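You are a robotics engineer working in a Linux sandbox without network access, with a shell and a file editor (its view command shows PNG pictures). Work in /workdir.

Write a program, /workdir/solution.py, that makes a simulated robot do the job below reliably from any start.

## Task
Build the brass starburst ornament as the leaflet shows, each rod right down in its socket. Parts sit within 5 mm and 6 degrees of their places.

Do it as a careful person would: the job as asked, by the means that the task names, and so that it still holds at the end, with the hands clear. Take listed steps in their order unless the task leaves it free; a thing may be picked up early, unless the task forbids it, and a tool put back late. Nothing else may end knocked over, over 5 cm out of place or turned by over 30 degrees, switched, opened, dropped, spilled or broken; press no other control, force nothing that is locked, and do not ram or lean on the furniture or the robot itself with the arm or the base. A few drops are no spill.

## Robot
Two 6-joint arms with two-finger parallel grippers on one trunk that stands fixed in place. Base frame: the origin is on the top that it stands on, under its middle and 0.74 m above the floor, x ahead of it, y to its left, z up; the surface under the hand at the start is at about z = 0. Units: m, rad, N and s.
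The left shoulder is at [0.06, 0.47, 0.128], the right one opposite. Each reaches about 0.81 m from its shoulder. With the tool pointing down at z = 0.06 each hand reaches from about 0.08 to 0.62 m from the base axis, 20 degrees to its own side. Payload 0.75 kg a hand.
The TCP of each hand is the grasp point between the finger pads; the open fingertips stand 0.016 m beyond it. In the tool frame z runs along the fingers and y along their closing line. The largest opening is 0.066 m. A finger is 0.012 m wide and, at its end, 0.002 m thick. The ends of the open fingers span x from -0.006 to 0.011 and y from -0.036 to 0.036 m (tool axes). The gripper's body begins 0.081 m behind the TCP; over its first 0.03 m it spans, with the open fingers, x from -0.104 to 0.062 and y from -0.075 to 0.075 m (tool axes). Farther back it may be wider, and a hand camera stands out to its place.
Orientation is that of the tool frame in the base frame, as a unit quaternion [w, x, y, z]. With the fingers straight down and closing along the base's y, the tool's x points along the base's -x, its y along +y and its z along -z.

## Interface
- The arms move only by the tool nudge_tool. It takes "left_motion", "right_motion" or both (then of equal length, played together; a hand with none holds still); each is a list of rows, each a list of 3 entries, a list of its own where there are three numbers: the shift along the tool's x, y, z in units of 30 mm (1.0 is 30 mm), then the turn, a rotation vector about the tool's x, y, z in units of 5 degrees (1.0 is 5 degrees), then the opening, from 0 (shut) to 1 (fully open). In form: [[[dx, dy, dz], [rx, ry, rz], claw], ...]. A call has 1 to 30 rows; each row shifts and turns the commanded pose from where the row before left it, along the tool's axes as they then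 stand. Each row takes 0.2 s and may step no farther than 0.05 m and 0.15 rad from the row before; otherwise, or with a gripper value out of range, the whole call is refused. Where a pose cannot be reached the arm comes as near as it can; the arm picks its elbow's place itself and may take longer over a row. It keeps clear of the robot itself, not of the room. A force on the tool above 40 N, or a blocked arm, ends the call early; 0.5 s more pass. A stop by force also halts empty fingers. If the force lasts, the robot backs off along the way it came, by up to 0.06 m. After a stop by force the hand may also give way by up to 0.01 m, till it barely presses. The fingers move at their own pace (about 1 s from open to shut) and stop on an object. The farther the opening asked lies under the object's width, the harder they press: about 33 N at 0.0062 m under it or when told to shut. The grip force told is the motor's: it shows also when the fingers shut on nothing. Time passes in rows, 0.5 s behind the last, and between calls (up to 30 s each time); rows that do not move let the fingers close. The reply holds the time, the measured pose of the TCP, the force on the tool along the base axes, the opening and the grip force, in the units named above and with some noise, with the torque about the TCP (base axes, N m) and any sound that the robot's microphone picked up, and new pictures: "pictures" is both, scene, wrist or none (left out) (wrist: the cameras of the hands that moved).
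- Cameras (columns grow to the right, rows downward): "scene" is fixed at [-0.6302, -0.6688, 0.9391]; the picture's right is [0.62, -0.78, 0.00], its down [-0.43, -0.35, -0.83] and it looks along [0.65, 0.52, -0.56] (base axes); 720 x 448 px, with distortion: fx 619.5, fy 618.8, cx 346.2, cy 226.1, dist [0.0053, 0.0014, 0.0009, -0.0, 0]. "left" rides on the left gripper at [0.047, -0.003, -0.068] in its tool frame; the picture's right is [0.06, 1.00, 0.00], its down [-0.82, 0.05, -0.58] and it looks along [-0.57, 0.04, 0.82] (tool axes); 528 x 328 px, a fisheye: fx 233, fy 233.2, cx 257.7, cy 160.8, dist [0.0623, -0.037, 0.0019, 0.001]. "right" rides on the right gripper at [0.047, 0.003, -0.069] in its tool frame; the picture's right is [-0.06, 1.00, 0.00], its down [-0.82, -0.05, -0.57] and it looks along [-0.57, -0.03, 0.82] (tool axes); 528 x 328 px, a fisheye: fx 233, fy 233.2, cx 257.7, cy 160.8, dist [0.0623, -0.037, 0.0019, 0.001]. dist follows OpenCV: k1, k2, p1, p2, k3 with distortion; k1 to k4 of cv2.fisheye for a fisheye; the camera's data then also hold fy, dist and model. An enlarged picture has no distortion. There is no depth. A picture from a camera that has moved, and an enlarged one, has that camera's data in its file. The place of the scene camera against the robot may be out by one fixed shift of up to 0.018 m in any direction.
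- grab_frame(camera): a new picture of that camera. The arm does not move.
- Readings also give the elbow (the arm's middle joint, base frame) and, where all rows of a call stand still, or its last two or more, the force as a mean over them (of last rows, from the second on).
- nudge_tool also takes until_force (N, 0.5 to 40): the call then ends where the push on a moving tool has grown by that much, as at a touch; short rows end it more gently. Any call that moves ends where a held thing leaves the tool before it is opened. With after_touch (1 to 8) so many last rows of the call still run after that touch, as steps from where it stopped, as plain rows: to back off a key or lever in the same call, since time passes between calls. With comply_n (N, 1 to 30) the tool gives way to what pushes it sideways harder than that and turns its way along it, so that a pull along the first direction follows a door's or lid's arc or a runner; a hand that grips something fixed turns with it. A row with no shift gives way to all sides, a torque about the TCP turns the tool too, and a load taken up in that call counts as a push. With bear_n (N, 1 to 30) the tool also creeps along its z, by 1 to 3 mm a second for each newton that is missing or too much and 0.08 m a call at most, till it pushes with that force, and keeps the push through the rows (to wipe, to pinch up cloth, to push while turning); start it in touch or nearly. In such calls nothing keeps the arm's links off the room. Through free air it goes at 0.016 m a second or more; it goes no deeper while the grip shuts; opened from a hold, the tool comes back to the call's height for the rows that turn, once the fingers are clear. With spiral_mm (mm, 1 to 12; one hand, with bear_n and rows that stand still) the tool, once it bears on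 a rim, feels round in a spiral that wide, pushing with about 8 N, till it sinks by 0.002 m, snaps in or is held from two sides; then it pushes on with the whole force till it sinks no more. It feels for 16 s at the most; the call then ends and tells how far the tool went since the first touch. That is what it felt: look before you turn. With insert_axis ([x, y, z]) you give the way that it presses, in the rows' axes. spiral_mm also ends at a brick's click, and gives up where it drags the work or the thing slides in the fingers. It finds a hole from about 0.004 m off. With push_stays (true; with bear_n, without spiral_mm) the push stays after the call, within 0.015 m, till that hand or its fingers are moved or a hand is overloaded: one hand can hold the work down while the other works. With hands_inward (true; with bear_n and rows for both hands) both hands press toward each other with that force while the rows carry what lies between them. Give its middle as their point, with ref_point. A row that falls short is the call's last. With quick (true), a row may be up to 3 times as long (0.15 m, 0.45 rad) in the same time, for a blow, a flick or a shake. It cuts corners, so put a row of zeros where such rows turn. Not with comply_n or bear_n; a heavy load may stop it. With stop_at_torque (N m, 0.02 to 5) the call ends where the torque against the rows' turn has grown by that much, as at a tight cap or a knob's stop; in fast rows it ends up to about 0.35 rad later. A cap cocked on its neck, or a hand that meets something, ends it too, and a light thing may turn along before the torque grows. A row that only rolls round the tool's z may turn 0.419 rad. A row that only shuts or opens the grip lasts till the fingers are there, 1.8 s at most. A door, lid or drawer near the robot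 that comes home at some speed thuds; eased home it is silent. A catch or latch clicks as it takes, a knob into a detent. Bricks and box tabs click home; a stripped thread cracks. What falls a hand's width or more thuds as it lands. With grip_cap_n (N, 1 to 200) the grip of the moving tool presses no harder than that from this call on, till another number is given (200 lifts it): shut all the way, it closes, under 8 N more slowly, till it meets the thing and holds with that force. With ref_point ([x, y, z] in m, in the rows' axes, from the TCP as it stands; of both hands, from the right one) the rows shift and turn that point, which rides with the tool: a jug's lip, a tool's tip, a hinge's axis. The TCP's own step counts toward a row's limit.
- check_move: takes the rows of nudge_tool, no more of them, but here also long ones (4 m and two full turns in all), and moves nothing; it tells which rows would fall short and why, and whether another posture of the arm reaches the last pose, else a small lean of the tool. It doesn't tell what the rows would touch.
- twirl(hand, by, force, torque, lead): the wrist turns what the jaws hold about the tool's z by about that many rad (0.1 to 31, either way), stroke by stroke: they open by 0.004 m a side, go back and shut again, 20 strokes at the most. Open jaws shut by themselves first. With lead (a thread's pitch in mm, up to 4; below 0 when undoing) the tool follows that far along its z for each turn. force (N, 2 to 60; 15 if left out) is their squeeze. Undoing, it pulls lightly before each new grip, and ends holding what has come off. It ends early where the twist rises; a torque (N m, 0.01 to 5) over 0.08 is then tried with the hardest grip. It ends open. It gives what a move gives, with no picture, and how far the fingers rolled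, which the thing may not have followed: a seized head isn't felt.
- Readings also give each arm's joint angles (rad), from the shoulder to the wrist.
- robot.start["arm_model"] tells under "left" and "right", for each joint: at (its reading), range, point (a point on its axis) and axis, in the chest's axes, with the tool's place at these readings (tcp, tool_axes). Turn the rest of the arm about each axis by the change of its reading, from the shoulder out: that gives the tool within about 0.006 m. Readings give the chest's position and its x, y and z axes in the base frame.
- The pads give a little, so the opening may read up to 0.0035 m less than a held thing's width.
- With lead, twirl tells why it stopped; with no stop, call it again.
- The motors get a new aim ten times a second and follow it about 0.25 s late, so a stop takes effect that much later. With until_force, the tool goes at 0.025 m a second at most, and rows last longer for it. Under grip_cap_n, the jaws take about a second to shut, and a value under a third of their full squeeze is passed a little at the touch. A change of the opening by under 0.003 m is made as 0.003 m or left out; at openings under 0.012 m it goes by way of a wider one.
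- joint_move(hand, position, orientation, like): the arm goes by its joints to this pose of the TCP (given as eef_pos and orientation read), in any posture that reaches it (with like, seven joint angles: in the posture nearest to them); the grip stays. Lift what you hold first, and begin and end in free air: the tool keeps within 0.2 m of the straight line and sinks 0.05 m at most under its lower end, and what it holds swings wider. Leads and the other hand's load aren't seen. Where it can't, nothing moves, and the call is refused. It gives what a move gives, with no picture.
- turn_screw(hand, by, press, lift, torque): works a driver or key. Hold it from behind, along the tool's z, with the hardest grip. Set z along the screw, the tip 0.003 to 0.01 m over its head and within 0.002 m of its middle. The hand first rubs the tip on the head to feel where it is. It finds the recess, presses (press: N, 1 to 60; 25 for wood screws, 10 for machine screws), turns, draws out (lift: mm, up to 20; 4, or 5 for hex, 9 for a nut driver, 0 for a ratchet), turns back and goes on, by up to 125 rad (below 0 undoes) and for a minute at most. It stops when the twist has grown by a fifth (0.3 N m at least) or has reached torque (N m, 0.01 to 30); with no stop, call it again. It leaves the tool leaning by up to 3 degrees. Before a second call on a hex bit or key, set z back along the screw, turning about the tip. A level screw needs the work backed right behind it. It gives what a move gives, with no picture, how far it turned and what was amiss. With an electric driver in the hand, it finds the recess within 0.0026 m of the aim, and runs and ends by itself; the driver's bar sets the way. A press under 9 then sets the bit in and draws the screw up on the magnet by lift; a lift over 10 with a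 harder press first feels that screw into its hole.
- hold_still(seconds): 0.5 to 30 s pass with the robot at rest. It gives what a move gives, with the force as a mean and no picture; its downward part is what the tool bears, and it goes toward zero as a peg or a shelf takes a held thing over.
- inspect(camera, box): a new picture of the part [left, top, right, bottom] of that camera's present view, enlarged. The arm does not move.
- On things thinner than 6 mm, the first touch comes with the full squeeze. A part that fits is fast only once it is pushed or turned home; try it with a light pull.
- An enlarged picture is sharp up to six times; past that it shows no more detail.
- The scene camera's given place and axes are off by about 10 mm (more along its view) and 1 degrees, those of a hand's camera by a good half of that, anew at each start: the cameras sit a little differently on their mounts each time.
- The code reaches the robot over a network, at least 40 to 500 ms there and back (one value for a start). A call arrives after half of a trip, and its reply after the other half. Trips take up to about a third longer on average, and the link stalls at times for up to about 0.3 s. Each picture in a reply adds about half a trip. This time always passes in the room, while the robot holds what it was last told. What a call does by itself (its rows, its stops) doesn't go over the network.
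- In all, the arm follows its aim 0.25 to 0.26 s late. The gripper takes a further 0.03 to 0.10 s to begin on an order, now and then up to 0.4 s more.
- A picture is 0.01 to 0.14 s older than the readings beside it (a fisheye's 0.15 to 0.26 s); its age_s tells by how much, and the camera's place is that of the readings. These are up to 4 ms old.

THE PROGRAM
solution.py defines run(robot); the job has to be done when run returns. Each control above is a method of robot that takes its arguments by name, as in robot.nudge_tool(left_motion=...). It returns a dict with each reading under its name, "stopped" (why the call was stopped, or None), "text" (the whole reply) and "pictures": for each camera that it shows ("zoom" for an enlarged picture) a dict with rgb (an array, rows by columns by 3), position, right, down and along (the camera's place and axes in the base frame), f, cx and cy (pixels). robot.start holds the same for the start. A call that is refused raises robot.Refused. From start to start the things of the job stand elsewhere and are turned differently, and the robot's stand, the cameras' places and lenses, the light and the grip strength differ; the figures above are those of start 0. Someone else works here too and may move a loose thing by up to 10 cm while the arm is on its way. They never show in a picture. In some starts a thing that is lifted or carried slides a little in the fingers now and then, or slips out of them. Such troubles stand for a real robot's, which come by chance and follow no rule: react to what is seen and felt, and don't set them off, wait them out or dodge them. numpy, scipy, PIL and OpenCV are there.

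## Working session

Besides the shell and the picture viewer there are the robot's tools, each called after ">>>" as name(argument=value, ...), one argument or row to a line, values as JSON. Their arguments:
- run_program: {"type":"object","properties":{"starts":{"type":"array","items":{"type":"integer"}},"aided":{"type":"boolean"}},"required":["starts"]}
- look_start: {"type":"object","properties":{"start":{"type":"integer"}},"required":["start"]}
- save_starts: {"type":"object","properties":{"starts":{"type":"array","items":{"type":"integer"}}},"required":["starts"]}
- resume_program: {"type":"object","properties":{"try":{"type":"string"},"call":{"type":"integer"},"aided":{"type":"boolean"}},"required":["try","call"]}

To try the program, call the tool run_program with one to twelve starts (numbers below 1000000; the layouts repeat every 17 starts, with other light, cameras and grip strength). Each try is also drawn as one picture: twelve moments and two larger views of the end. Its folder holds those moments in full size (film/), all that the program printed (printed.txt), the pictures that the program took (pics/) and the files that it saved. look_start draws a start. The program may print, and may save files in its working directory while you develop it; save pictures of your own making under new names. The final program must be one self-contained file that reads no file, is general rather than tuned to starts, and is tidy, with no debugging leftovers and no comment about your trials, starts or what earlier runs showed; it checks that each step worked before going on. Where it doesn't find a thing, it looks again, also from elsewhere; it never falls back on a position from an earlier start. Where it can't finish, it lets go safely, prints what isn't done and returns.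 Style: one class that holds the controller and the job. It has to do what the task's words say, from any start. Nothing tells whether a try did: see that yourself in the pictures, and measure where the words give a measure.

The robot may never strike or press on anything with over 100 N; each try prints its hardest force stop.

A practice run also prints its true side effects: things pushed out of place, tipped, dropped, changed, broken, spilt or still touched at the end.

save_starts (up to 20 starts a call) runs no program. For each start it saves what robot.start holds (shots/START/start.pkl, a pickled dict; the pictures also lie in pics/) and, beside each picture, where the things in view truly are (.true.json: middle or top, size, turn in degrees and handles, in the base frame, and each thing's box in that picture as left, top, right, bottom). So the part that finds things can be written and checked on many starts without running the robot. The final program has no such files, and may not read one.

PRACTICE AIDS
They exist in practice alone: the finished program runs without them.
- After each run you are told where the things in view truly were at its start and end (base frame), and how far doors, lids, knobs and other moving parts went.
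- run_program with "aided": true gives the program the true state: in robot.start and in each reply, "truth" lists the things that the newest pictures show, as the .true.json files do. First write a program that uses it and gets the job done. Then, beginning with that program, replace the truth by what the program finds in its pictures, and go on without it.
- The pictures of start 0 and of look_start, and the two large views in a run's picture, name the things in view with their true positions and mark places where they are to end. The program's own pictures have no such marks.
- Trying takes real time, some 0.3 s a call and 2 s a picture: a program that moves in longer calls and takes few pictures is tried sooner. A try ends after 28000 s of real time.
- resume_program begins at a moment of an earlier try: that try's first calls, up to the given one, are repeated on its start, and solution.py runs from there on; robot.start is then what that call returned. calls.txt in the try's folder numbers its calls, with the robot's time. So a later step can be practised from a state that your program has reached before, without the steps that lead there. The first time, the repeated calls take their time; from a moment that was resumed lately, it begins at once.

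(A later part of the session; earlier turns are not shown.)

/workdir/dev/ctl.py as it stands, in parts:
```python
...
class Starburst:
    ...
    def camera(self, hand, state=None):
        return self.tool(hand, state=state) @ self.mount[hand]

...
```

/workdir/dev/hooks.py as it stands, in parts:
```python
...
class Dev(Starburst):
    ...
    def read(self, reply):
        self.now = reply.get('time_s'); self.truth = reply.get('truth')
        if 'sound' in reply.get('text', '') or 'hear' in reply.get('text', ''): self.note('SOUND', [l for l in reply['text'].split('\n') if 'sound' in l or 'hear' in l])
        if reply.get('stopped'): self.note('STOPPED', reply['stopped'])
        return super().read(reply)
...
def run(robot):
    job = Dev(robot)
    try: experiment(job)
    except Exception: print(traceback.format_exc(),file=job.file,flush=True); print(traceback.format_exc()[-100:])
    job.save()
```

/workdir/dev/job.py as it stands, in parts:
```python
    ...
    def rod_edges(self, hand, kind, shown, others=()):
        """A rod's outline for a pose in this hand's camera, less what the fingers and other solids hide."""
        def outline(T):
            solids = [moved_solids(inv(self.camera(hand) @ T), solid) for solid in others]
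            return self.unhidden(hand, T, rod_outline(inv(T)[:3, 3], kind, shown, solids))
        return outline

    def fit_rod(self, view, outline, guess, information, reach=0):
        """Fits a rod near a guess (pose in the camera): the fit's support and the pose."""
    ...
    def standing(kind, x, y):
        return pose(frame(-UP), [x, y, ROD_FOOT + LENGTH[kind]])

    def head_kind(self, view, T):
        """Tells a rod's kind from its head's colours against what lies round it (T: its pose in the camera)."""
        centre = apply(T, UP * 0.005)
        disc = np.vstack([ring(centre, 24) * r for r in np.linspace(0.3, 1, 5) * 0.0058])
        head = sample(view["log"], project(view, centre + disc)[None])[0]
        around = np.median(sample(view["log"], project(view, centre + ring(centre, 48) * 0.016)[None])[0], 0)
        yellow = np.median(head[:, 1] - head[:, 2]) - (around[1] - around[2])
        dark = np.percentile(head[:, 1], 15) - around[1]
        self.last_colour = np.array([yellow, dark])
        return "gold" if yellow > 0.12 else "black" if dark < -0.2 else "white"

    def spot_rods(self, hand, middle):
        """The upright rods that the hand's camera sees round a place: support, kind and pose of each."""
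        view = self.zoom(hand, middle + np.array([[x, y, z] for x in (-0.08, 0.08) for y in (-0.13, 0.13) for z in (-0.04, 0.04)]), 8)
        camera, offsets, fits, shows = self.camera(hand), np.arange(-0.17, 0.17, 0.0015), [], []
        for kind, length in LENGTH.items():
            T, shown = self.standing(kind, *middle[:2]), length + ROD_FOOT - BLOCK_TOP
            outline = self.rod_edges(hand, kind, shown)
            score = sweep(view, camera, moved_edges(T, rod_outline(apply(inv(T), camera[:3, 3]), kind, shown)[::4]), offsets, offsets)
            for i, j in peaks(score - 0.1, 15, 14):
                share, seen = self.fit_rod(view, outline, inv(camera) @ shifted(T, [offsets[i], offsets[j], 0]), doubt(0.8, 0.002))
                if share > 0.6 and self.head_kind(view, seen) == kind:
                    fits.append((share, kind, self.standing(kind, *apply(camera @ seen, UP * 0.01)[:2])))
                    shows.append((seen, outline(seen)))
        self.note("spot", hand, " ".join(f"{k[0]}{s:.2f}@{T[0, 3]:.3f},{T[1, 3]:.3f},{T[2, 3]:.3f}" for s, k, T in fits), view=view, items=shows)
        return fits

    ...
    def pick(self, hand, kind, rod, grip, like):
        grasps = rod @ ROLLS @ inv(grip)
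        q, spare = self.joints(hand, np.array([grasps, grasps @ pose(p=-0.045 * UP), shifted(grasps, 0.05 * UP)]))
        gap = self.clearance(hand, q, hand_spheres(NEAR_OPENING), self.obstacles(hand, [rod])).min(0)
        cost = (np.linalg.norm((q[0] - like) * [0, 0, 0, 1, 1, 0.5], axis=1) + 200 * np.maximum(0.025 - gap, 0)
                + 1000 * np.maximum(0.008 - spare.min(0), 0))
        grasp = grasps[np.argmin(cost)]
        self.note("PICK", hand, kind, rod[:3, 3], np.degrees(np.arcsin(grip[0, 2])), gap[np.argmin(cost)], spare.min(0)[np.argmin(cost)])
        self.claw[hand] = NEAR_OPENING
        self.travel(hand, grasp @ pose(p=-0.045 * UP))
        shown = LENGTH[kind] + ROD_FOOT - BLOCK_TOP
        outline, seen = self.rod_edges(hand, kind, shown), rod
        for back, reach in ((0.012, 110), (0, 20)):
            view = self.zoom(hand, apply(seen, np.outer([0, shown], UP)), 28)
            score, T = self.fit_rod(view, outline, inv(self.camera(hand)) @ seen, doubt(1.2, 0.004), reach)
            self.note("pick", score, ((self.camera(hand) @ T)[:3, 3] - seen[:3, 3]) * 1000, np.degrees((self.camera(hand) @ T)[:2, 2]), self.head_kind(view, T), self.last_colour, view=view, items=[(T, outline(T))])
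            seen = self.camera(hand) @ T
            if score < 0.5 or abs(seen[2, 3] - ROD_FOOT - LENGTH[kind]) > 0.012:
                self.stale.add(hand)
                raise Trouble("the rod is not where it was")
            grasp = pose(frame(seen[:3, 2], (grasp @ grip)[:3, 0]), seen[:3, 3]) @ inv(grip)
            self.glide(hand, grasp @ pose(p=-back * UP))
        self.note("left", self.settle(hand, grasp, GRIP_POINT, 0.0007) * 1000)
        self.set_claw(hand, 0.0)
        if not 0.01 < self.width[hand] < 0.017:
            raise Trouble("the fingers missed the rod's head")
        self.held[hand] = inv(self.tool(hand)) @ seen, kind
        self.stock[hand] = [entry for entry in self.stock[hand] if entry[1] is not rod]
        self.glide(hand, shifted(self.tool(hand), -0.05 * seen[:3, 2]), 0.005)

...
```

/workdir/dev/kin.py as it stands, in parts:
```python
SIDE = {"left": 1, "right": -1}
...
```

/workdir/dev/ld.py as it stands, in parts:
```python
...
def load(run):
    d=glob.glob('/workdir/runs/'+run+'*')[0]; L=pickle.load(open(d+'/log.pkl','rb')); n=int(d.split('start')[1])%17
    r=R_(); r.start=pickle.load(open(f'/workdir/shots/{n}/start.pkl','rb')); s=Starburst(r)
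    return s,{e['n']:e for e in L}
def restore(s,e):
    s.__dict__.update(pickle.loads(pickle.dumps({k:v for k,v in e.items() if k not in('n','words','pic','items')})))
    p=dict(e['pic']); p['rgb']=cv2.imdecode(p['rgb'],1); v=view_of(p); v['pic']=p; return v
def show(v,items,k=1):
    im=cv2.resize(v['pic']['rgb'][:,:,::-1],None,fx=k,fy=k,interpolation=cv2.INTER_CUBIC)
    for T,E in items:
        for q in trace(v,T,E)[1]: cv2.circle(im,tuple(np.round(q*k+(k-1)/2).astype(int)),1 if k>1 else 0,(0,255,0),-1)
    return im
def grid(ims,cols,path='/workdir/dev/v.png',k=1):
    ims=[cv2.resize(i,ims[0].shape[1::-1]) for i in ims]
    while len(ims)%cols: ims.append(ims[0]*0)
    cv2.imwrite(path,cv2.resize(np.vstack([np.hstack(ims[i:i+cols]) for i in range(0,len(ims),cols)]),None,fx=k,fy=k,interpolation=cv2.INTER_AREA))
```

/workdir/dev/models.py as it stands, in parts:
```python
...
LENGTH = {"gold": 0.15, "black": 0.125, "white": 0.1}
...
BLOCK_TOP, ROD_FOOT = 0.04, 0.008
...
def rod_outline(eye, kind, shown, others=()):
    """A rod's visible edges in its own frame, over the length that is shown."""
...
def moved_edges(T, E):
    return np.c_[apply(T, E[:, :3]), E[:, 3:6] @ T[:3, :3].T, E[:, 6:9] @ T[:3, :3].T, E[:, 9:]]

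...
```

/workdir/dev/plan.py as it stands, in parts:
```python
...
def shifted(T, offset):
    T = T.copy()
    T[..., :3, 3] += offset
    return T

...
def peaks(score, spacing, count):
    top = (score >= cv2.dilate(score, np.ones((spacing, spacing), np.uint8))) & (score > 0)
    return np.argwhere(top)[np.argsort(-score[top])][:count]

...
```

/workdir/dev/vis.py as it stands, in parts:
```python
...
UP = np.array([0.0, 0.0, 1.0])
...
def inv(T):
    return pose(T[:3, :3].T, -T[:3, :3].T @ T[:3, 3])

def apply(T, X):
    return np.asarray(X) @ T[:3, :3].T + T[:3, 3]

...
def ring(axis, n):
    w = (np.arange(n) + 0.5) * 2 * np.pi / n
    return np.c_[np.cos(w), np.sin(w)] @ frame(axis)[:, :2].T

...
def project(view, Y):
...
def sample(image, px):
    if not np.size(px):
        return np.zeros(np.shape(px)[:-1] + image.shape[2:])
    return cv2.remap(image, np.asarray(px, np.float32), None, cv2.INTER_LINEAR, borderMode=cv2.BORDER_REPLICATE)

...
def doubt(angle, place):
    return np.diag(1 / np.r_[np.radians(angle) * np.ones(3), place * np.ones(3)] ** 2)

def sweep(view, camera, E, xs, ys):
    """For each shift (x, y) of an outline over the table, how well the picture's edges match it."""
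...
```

```bash
cd /workdir/dev; cat > t.py <<'EOF'
exec(open('/workdir/dev/ld.py').read())
ims=[]
for run in('011_start4','011_start6','011_start9','011_start11','008_start9'):
    s,L=load(run); st=int(run.split('start')[1])
    tr=json.load(open(f'/workdir/shots/{st}/pics/000_scene.true.json')); tr=tr if isinstance(tr,list) else tr['things']
    for c in SIDE:
        t2=json.load(open(f'/workdir/shots/{st}/pics/000_{c}.true.json')); tr+=t2 if isinstance(t2,list) else t2['things']
    rods={(tuple(t['centre'][:2])):t['name'].split('-')[0].split()[-1] for t in tr if 'tipped' in t['name']}
    for n,e in L.items():
        if e['words'][0]!='spot': continue
        v=restore(s,e); hand=e['words'][1]; camera=s.camera(hand); middle=np.array([.29,.33*SIDE[hand],.085]); offsets=np.arange(-.17,.17,.0015)
        ims.append(show(v,[]))
        o=[]
        for kind,length in LENGTH.items():
            T,shown=s.standing(kind,*middle[:2]),length+ROD_FOOT-BLOCK_TOP
            outline=s.rod_edges(hand,kind,shown)
            score=sweep(v,camera,moved_edges(T,rod_outline(apply(inv(T),camera[:3,3]),kind,shown)[::4]),offsets,offsets)
            for i,j in peaks(score-.1,15,14):
                share,seen=s.fit_rod(v,outline,inv(camera)@shifted(T,[offsets[i],offsets[j],0]),doubt(.8,.002))
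                if share>.5:
                    k=s.head_kind(v,seen); p=apply(camera@seen,UP*.01)[:2]
                    d=min([(np.linalg.norm(p-q),) for q,kk in rods.items() if kk==kind])[0]
                    o.append(f"{kind[0].upper() if d<.016 else kind[0]}{share:.2f}{k[0]}({s.last_colour[0]:.2f},{s.last_colour[1]:.1f})")
        print(run,n,*o)
grid(ims,5,k=.7)
EOF
python3 t.py 2>&1 | grep -v Warn
```

```text
011_start4 7 G0.91g(0.37,0.0) g0.72b(-0.18,-0.8) g0.61b(-0.10,-0.6) B0.94b(-0.10,-0.7) B0.71b(-0.20,-0.9) b0.84g(0.36,0.0) b0.66w(-0.03,0.4) B0.80b(-0.19,-0.5) b0.56w(-0.15,0.5) b0.52w(-0.03,-0.2) W0.88w(-0.02,0.5) w0.66b(-0.19,-0.8) w0.87b(-0.11,-0.7) W0.77w(-0.16,0.5) w0.59g(0.36,0.0)
011_start4 8 G0.82g(0.28,-0.6) g0.53w(-0.09,-0.2) g0.58w(0.01,0.4) g0.59w(0.01,-0.0) B0.81b(-0.19,-1.0) B1.00b(-0.20,-0.9) B0.86b(-0.17,-0.4) b0.67g(0.28,-0.6) B0.62w(0.01,-0.0) b0.55w(-0.01,-0.0) b0.54w(0.04,-0.1) b0.54w(-0.00,-0.1) W0.93w(-0.14,0.4) W0.97w(-0.20,0.1) w0.78b(-0.19,-1.1) W0.94w(-0.22,0.5) w0.74b(-0.21,-0.9) w0.59b(-0.09,-0.3)
011_start4 13 g0.63w(-0.01,0.0) g0.58w(-0.03,0.0) g0.72b(-0.11,-0.7) g0.59w(-0.03,-0.0) g0.55w(-0.05,-0.1) B0.84b(-0.11,-0.8) B0.94b(-0.07,-0.8) B0.69b(-0.13,-0.9) b0.65w(-0.05,-0.0) b0.68w(-0.06,-0.1) W0.88w(-0.08,0.2) w0.87b(-0.11,-0.8) w0.91b(-0.07,-0.8) w0.59b(-0.14,-0.8) W0.92w(-0.13,0.2) W0.82w(-0.07,0.2)
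011_start4 14 g0.50b(-0.20,-0.8) g0.52w(0.01,-0.0) g0.59w(0.07,0.0) g0.55w(-0.02,-0.0) B1.00b(-0.22,-0.8) B0.93b(-0.29,-0.8) B0.92b(-0.23,-0.8) b0.78w(-0.19,0.3) b0.64w(-0.18,0.2) b0.53w(-0.22,0.1) W1.00w(-0.18,0.3) W0.97w(-0.18,0.2) w0.92b(-0.22,-0.8) w0.80b(-0.28,-0.9) W0.99w(-0.23,0.1) w0.81b(-0.25,-0.8) w0.51w(0.05,0.1) w0.53w(-0.03,-0.1)
011_start6 7 G0.96g(0.29,0.3) g0.56b(-0.19,-0.4) g0.65b(-0.24,-0.7) g0.52b(0.01,-0.2) B0.86b(-0.19,-0.4) B0.71b(-0.24,-0.7) b0.67w(-0.10,0.8) b0.74w(-0.10,0.8) b0.78g(0.29,0.3) B0.84b(-0.22,-0.3) b0.79w(-0.18,0.6) W0.87w(-0.09,0.9) W1.00w(-0.12,0.9) W0.96w(-0.17,0.7) w0.84b(-0.19,-0.3) w0.69b(-0.25,-0.7) w0.61b(-0.23,-0.3)
011_start6 8 G0.92g(0.31,-0.4) g0.51w(-0.09,-0.2) g0.61w(-0.01,0.1) g0.54w(0.00,0.1) g0.56w(0.01,-0.1) g0.54w(0.00,-0.0) B0.94w(-0.08,-0.2) B0.98b(-0.17,-0.7) B0.69b(-0.15,-1.0) b0.73g(0.34,-0.5) b0.51b(-0.03,-0.5) b0.55w(0.00,-0.1) W0.94w(-0.12,0.3) W0.99w(-0.17,0.3) W1.00w(-0.13,0.1) w0.64b(-0.15,-1.0) w0.74b(-0.17,-0.8) w0.50g(0.36,-0.5) w0.52w(-0.05,-0.1) w0.51w(-0.03,-0.1) w0.51g(0.19,-0.3)
011_start6 13 g0.55w(-0.04,-0.1) g0.61b(-0.25,-0.7) g0.87w(-0.05,-0.0) B0.85b(-0.16,-0.4) B0.80b(-0.25,-0.7) b0.56w(-0.07,0.4) b0.62w(-0.06,-0.0) B0.96b(-0.08,-0.2) W0.74w(-0.05,0.5) w0.95b(-0.26,-0.7) W1.00w(-0.08,0.6) w0.81b(-0.18,-0.4) W0.80w(-0.14,0.5) w0.64b(-0.12,-0.5) w0.54w(0.07,-0.2)
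011_start6 14 g0.52b(-0.16,-0.4) g0.55w(-0.00,-0.0) g0.61w(0.00,-0.0) g0.59w(-0.00,-0.0) g0.52w(0.00,-0.0) g0.52w(-0.01,-0.1) g0.52w(0.00,0.0) g0.52w(0.04,-0.0) B0.98b(-0.21,-0.8) B0.95b(-0.11,-0.5) B0.98b(-0.15,-0.5) b0.52w(-0.03,0.4) b0.64w(-0.05,0.3) b0.60w(0.04,0.0) b0.53w(0.00,-0.0) W1.00w(-0.07,0.3) W1.00w(0.02,0.3) W1.00w(-0.10,0.2) w0.69b(-0.20,-0.9) w0.73b(-0.08,-0.5) w0.74b(-0.13,-0.5)
011_start6 40 g0.57w(-0.01,0.1) g0.71b(-0.23,-0.7) B0.86b(-0.20,-0.4) b0.65w(-0.09,0.8) B0.72b(-0.24,-0.7) b0.68w(-0.12,0.8) b0.81w(-0.18,0.6) W0.92w(-0.08,0.9) W1.00w(-0.14,0.9) W0.97w(-0.18,0.7) w0.71b(-0.24,-0.7) w0.80b(-0.20,-0.4)
011_start6 41 g0.55w(0.00,-0.0) g0.61w(0.09,-0.2) B0.91b(-0.15,-1.0) B0.87b(-0.05,-0.3) b0.53w(-0.12,0.1) b0.55w(-0.01,-0.0) b0.52w(-0.01,-0.1) b0.52b(-0.02,-0.4) W0.97w(-0.12,0.3) W1.00w(-0.12,0.1) W1.00w(-0.16,0.2) w0.75b(-0.15,-1.0) w0.63b(-0.05,-0.3)
011_start9 7 G0.94g(0.27,0.3) g0.53w(-0.01,0.1) g0.72b(-0.19,-0.6) g0.57b(-0.04,-0.4) B0.71b(-0.23,-0.8) B0.86b(-0.06,-0.6) B0.89b(-0.26,-0.6) b0.83g(0.28,0.3) b0.52b(-0.02,-0.3) b0.67w(0.05,0.4) b0.74w(-0.18,0.3) b0.55b(-0.00,-0.2) W0.87w(-0.02,0.9) W1.00w(0.06,0.7) w0.67b(-0.26,-0.7) W0.93w(-0.18,0.4) w0.74b(-0.11,-0.6) w0.74b(-0.27,-0.6)
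011_start9 8 G0.91g(0.20,-0.3) B0.92b(-0.22,-0.8) B0.98b(-0.23,-0.9) b0.83g(0.21,-0.3) B0.99b(-0.26,-0.7) W0.87w(-0.21,0.4) W0.96w(-0.20,0.3) w0.86b(-0.22,-0.9) w0.92b(-0.23,-0.9) W0.86w(-0.21,0.5) w0.93b(-0.27,-0.8) w0.59g(0.20,-0.5)
011_start9 13 g0.64b(-0.14,-0.8) g0.54w(-0.04,0.0) B0.83b(-0.16,-0.8) B0.92b(-0.08,-0.7) B0.82b(-0.21,-0.8) b0.66w(-0.04,-0.0) w0.67b(-0.17,-0.7) W0.89w(-0.05,0.1) w0.72b(-0.21,-0.8) w0.88b(-0.08,-0.7) W0.87w(-0.11,0.2) w0.53w(0.03,-0.0)
011_start9 14 g0.60b(-0.21,-0.7) g0.58w(0.01,0.0) g0.59w(-0.00,-0.1) g0.59w(-0.01,-0.0) g0.55w(-0.01,-0.1) B1.00b(-0.22,-0.8) B1.00b(-0.20,-0.8) B1.00b(-0.25,-0.7) b0.54w(-0.02,0.7) b0.56w(-0.12,0.3) b0.54w(-0.13,0.1) b0.51w(-0.01,-0.1) b0.57b(-0.10,-0.3) b0.51w(0.01,-0.1) W1.00w(-0.16,0.3) W0.98w(-0.12,0.1) W0.99w(0.08,0.8) w0.72b(-0.19,-0.8) w0.64b(-0.21,-0.9) w0.71b(-0.25,-0.7) w0.55w(0.00,0.0) w0.52b(-0.00,-0.4)
011_start9 24 g0.71b(-0.17,-0.6) g0.61b(-0.01,-0.5) B0.84b(-0.07,-0.6) B0.71b(-0.22,-0.8) b0.77w(0.07,0.8) B0.86b(-0.26,-0.6) b0.55b(-0.02,-0.2) b0.70w(-0.18,0.3) W0.99w(0.04,0.9) W0.83w(-0.01,0.8) W0.86w(-0.18,0.3) w0.70b(-0.06,-0.6) w0.69b(-0.25,-0.7) w0.72b(-0.27,-0.6) w0.56w(0.06,-0.1) w0.52b(-0.17,-0.2)
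011_start9 25 g0.56b(-0.18,-0.8) g0.53w(0.02,-0.1) g0.61w(-0.00,0.0) B0.98b(-0.20,-0.9) B0.97b(-0.20,-0.9) B0.99b(-0.24,-0.8) b0.52w(0.01,-0.1) b0.53b(-0.01,-0.4) W0.95w(-0.13,0.3) w0.76b(-0.20,-0.9) W1.00w(-0.20,0.3) W1.00w(-0.17,0.1) w0.74b(-0.21,-0.9) w0.76b(-0.24,-0.8)
011_start11 7 g0.59b(-0.17,-0.4) g0.61b(-0.15,-0.4) B0.74b(-0.18,-0.4) B0.71b(-0.20,-0.5) b0.95w(-0.17,0.5) B0.90w(-0.06,0.0) b0.53w(0.02,-0.0) b0.76w(-0.16,0.7) b0.81w(-0.12,0.8) W1.00w(-0.17,0.5) W1.00w(-0.14,0.9) w0.57b(-0.19,-0.4) w0.53b(-0.01,-0.8) W0.97w(-0.16,0.7) w0.63b(-0.21,-0.5) w0.51w(-0.03,0.3)
011_start11 8 G0.89g(0.33,-0.3) g0.54b(0.02,-0.3) g0.56w(-0.00,-0.0) B0.95b(-0.13,-0.2) B0.73b(-0.13,-0.9) b0.62g(0.33,-0.3) B0.88w(-0.10,-0.1) b0.66g(0.36,-0.4) b0.66w(0.01,-0.1) b0.59w(0.01,-0.1) b0.56b(0.01,-0.2) W0.97w(-0.11,0.0) W1.00w(-0.10,0.1) w0.74b(-0.09,-0.2) w0.58b(-0.14,-0.9) W1.00w(-0.15,0.2)
011_start11 13 g0.58b(-0.24,-0.6) g0.61b(-0.20,-0.5) g0.58b(-0.03,-0.5) B0.76b(-0.24,-0.6) B0.78b(-0.28,-0.5) B0.84b(-0.23,-0.6) b0.58w(-0.15,0.5) b0.66w(-0.20,0.4) b0.63w(0.03,0.1) w0.89b(-0.24,-0.6) w0.55b(-0.31,-0.5) W0.97w(-0.13,0.5) W1.00w(-0.21,0.4) w0.70b(-0.23,-0.6) W0.91w(-0.16,0.6) w0.53w(0.01,0.0) w0.54b(0.02,-0.2) w0.53w(0.01,0.1)
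011_start11 14 g0.60w(0.03,0.1) g0.52w(-0.00,-0.0) g0.52b(0.02,-0.4) B0.94b(-0.18,-0.8) B0.94b(-0.12,-0.3) B1.00b(-0.15,-0.4) b0.60w(-0.11,0.7) b0.63w(-0.12,0.5) b0.59w(0.02,-0.1) b0.58w(-0.00,-0.0) W1.00w(-0.11,0.7) W1.00w(-0.12,0.5) W0.98w(-0.11,0.1) w0.73b(-0.17,-0.8) w0.76b(-0.12,-0.3) w0.75b(-0.15,-0.5)
008_start9 6 G0.95g(0.29,0.2) g0.58b(-0.21,-0.7) g0.59b(0.05,-0.3) g0.60w(0.00,-0.0) B0.91b(-0.09,-0.6) B0.74b(-0.25,-0.7) b0.70w(-0.03,0.8) b0.72g(0.29,0.2) B0.86b(-0.28,-0.6) b0.74w(0.04,0.8) b0.83w(-0.18,0.4) W0.91w(-0.03,0.9) W0.98w(-0.00,0.9) W0.92w(-0.19,0.4) w0.52b(-0.27,-0.7) w0.65b(-0.09,-0.6) w0.71b(-0.28,-0.5) w0.52b(-0.18,-0.2)
008_start9 11 g0.70b(-0.13,-0.8) g0.55w(-0.02,0.0) g0.60w(-0.06,0.0) B0.86b(-0.15,-0.8) B0.94b(-0.05,-0.7) b0.64w(-0.05,-0.0) B0.78b(-0.20,-0.8) w0.68b(-0.15,-0.7) w0.73b(-0.21,-0.8) w0.84b(-0.07,-0.7) W0.93w(-0.04,0.0)
```

View /workdir/dev/v.png

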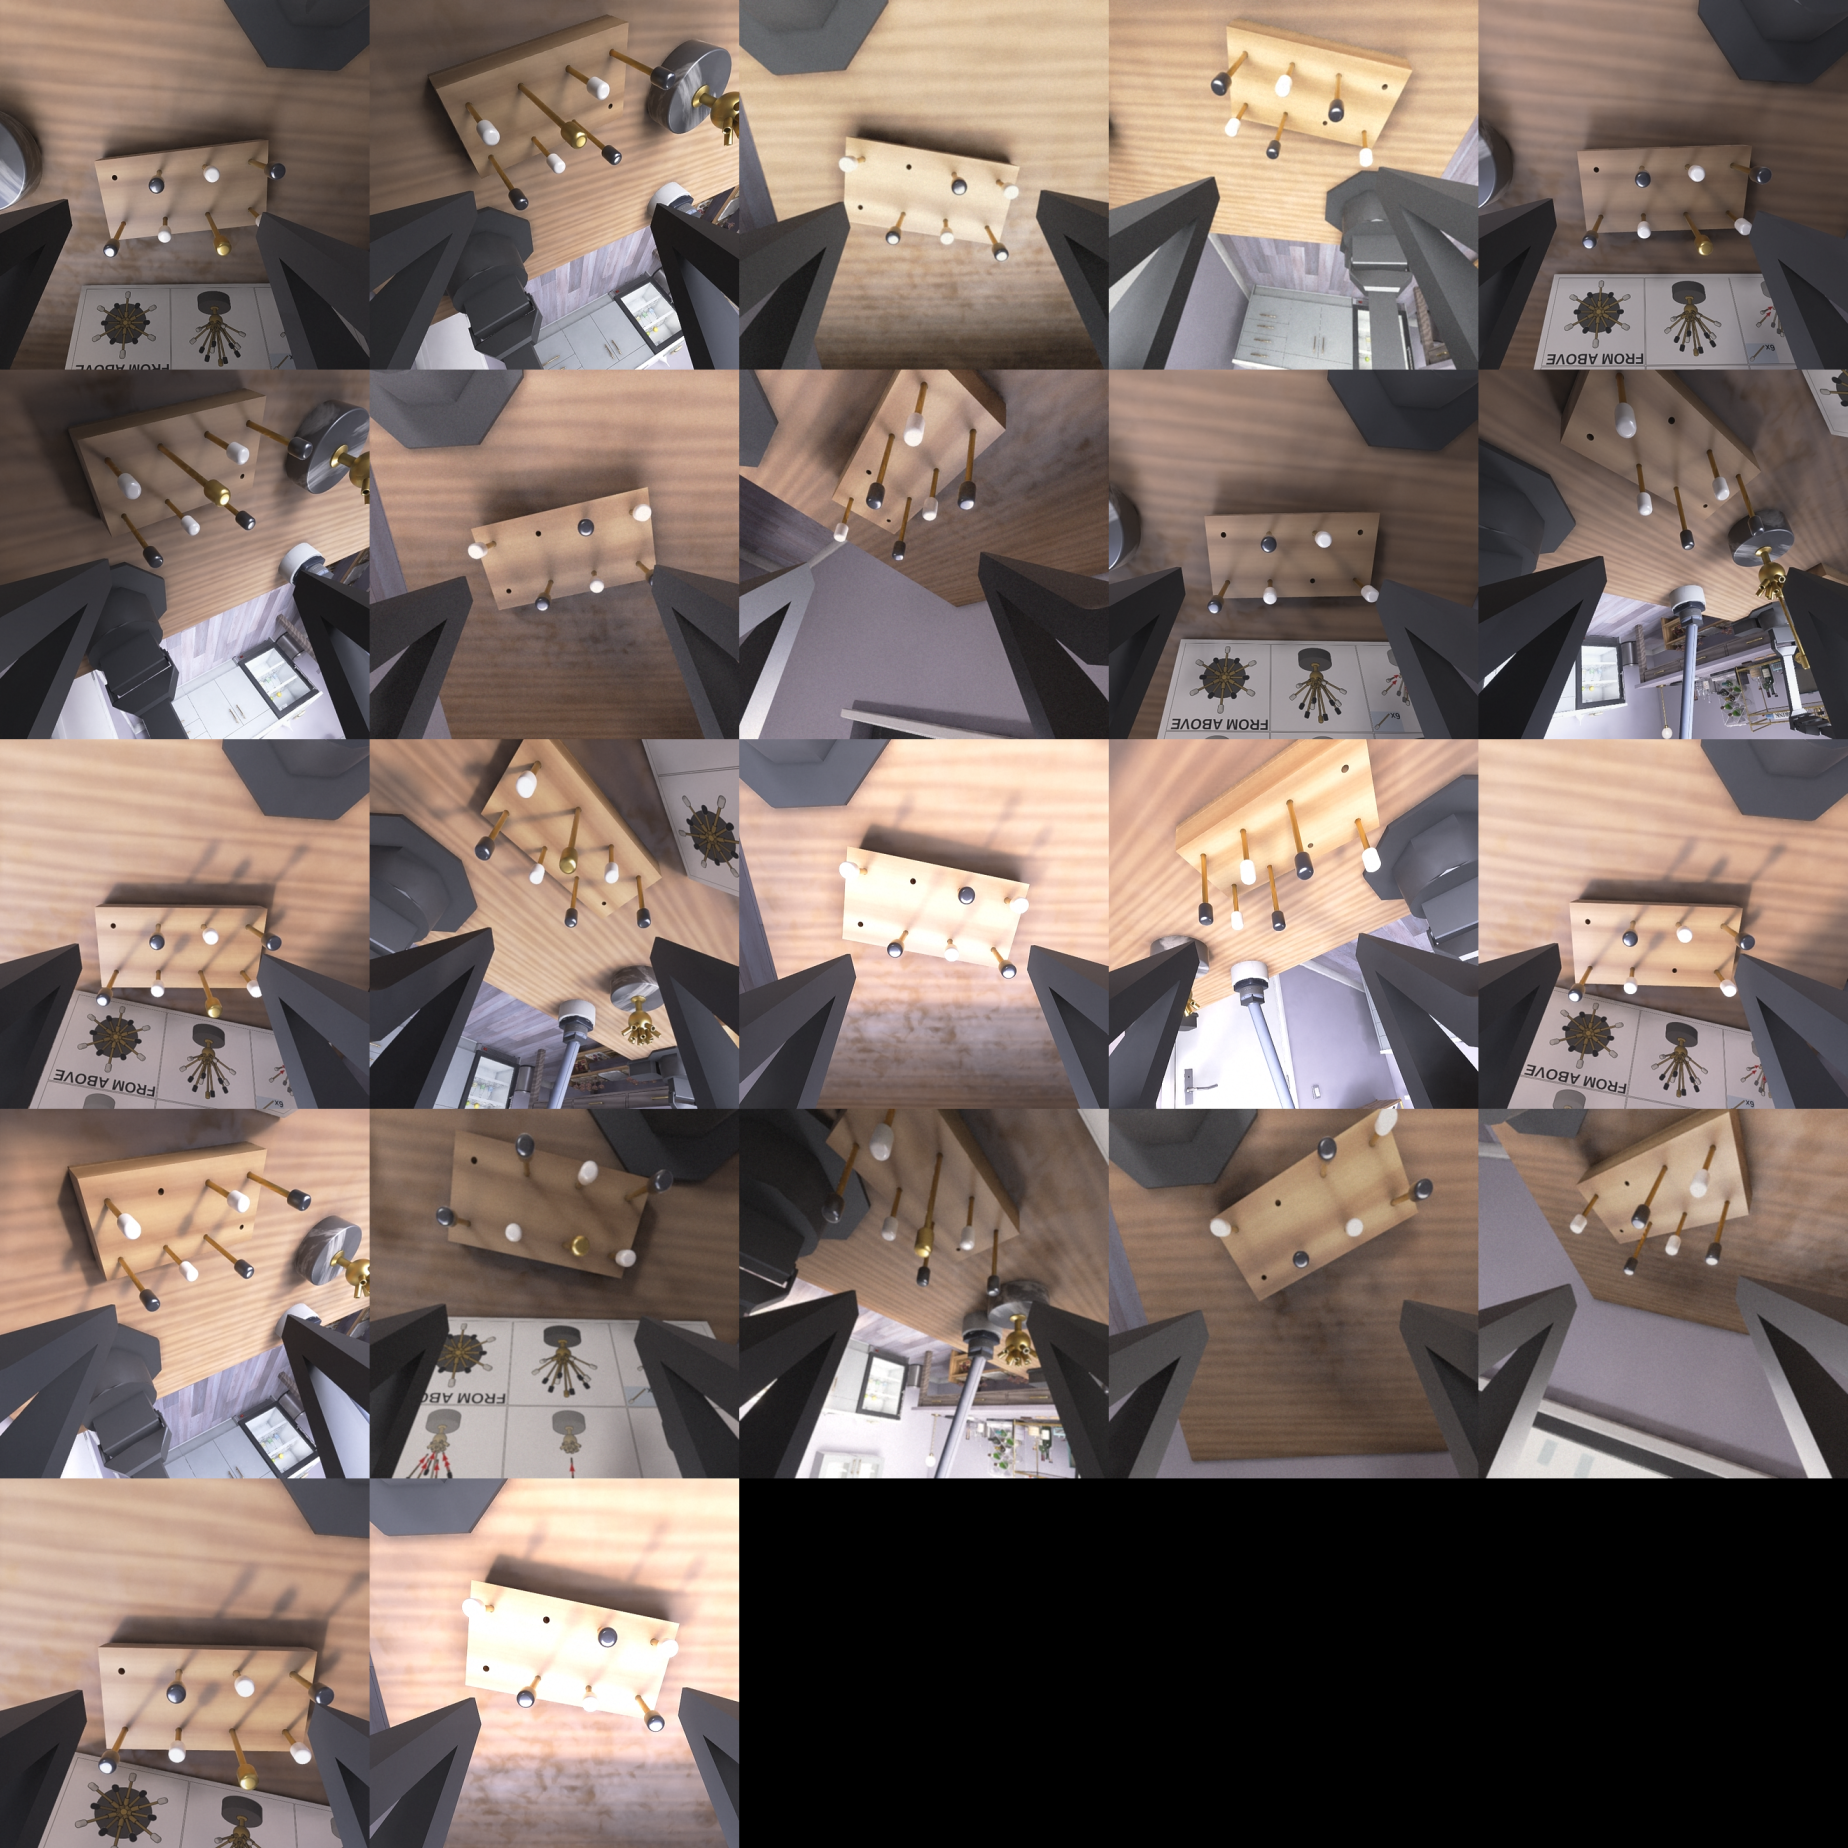

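```bash
cd /workdir/dev; python3 - <<'EOF'
s=open('job.py').read()
def rep(a,b,new):
    global s
    i=s.index(a); j=s.index(b,i); s=s[:i]+new+s[j:]
rep('    def head_kind','    def spot_rods','''    def head_kind(self, view, T, shown):
        """Tells a rod's kind from its head's colours against the block round its foot (T: its pose in the camera)."""
        centre = apply(T, UP * 0.005)
        disc = np.vstack([ring(centre, 24) * r for r in np.linspace(0.3, 1, 5) * 0.0058])
        head = sample(view["log"], project(view, centre + disc)[None])[0]
        block = np.median(sample(view["log"], project(view, apply(T, UP * shown + ring(UP, 48) * 0.015))[None])[0], 0)
        yellow = np.median(head[:, 1] - head[:, 2]) - (block[1] - block[2])
        dark = np.percentile(head[:, 1], 15) - block[1]
        self.last_colour = np.array([yellow, dark])
        return "gold" if yellow > 0.1 else "black" if dark < -0.3 else "white"

''')
s=s.replace('self.head_kind(view, seen) == kind','self.head_kind(view, seen, shown) == kind').replace('self.head_kind(view, T), self','self.head_kind(view, T, shown), self')
open('job.py','w').write(s)
t=open('t.py').read().replace('s.head_kind(v,seen)','s.head_kind(v,seen,shown)').replace('if share>.5:','if share>.6:').replace("o.append(f","(d<.016 or k==kind) and o.append(f")
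open('t.py','w').write(t)
EOF
python3 t.py 2>&1 | grep -v Warn
```

```text
011_start4 7 G0.91g(0.35,-0.4) B0.94b(-0.09,-1.0) B0.71b(-0.19,-0.8) B0.80b(-0.23,-0.7) W0.88w(-0.08,0.3) W0.77w(-0.15,0.5)
011_start4 8 G0.82g(0.25,-0.3) B0.81b(-0.24,-0.8) B1.00b(-0.23,-0.8) B0.86b(-0.24,-0.9) B0.62w(-0.01,0.1) W0.93w(-0.20,0.5) W0.97w(-0.19,0.2) W0.94w(-0.19,0.5)
011_start4 13 B0.84b(-0.08,-0.9) B0.94b(-0.06,-0.9) B0.69b(-0.16,-0.8) W0.88w(-0.06,0.1) W0.92w(-0.09,0.1) W0.82w(-0.08,0.1)
011_start4 14 B1.00b(-0.27,-0.9) B0.93b(-0.28,-0.8) B0.92b(-0.28,-0.9) W1.00w(-0.19,0.1) W0.97w(-0.25,0.2) W0.99w(-0.20,0.1)
011_start6 7 G0.96g(0.25,-0.1) B0.86b(-0.18,-0.7) B0.71b(-0.22,-0.7) B0.84b(-0.27,-0.5) W0.87w(-0.12,0.5) W1.00w(-0.20,0.7) W0.96w(-0.18,0.6)
011_start6 8 G0.92g(0.30,-0.2) B0.94b(-0.18,-0.8) B0.98b(-0.20,-0.6) B0.69b(-0.16,-0.8) W0.94w(-0.14,0.4) W0.99w(-0.16,0.4) W1.00w(-0.13,0.2)
011_start6 13 B0.85b(-0.20,-0.7) B0.80b(-0.25,-0.7) B0.96b(-0.17,-0.6) W0.74w(-0.08,0.4) W1.00w(-0.13,0.3) W0.80w(-0.13,0.3)
011_start6 14 B0.98b(-0.22,-0.9) B0.95b(-0.12,-0.9) B0.98b(-0.15,-0.8) W1.00w(-0.07,-0.0) W1.00w(-0.16,-0.1) W1.00w(-0.11,0.2)
011_start6 40 B0.86b(-0.19,-0.7) B0.72b(-0.22,-0.6) W0.92w(-0.12,0.5) W1.00w(-0.19,0.7) W0.97w(-0.18,0.6)
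011_start6 41 B0.91b(-0.15,-0.8) B0.87b(-0.17,-0.8) W0.97w(-0.13,0.3) W1.00w(-0.13,0.2) W1.00w(-0.17,0.4)
011_start9 7 G0.94g(0.21,-0.3) B0.71b(-0.25,-0.7) B0.86b(-0.11,-0.9) B0.89b(-0.31,-0.7) W0.87w(-0.11,0.3) W1.00w(-0.21,0.2) W0.93w(-0.17,0.3)
011_start9 8 G0.91g(0.19,-0.3) B0.92b(-0.28,-0.7) B0.98b(-0.27,-0.9) B0.99b(-0.30,-0.7) W0.87w(-0.22,0.4) W0.96w(-0.20,0.3) W0.86w(-0.21,0.5)
011_start9 13 B0.83b(-0.14,-0.9) B0.92b(-0.10,-0.9) B0.82b(-0.22,-0.8) W0.89w(-0.03,0.0) W0.87w(-0.05,0.0)
011_start9 14 B1.00b(-0.28,-0.9) B1.00b(-0.28,-0.8) B1.00b(-0.31,-0.8) W1.00w(-0.21,0.2) W0.98w(-0.14,0.2) W0.99w(-0.14,0.1)
011_start9 24 B0.84b(-0.10,-0.9) B0.71b(-0.23,-0.7) B0.86b(-0.31,-0.7) W0.99w(-0.20,0.4) W0.83w(-0.10,0.3) W0.86w(-0.16,0.3)
011_start9 25 B0.98b(-0.23,-0.7) B0.97b(-0.26,-0.9) B0.99b(-0.30,-0.8) W0.95w(-0.20,0.4) W1.00w(-0.20,0.4) W1.00w(-0.18,0.1)
011_start11 7 B0.74b(-0.23,-0.5) B0.71b(-0.22,-0.6) B0.90b(-0.28,-0.5) W1.00w(-0.16,0.6) W1.00w(-0.19,0.6) W0.97w(-0.19,0.6)
011_start11 8 G0.89g(0.28,-0.1) B0.95b(-0.12,-0.7) B0.73b(-0.15,-0.7) B0.88b(-0.20,-0.5) W0.97w(-0.08,0.1) W1.00w(-0.11,0.2) W1.00w(-0.16,0.3)
011_start11 13 B0.76b(-0.23,-0.6) B0.78b(-0.28,-0.7) B0.84b(-0.27,-0.7) W0.97w(-0.23,0.3) W1.00w(-0.19,0.4) W0.91w(-0.20,0.4)
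011_start11 14 B0.94b(-0.18,-0.9) B0.94b(-0.11,-0.9) B1.00b(-0.12,-0.8) W1.00w(-0.11,0.1) W1.00w(-0.17,0.1) W0.98w(-0.12,0.2)
008_start9 6 G0.95g(0.21,-0.4) B0.91b(-0.11,-0.9) B0.74b(-0.23,-0.7) B0.86b(-0.31,-0.7) W0.91w(-0.11,0.3) W0.98w(-0.21,0.4) W0.92w(-0.18,0.3)
008_start9 11 B0.86b(-0.11,-0.8) B0.94b(-0.05,-0.8) B0.78b(-0.23,-0.7) W0.93w(-0.01,-0.0)
```

```bash
cd /workdir; python3 -c "
import cv2,numpy as np
ims=[cv2.imread(f'runs/011_start{s}/o006.jpg') for s in (4,6,9,11)]
cv2.imwrite('dev/v.png',np.vstack([np.hstack(ims[:2]),np.hstack(ims[2:])]))"; grep -h leaflet runs/011*/notes.txt
```

```text
70 #6 leaflet left 0.27 [0.43 0.36 0.13] -88.0
64 #6 leaflet left 0.29 [0.51 0.41 0.13] -88.0
71 #6 leaflet left 0.29 [0.53 0.4  0.13] -86.0
53 #6 leaflet left 0.25 [0.42 0.6  0.13] -54.0
```

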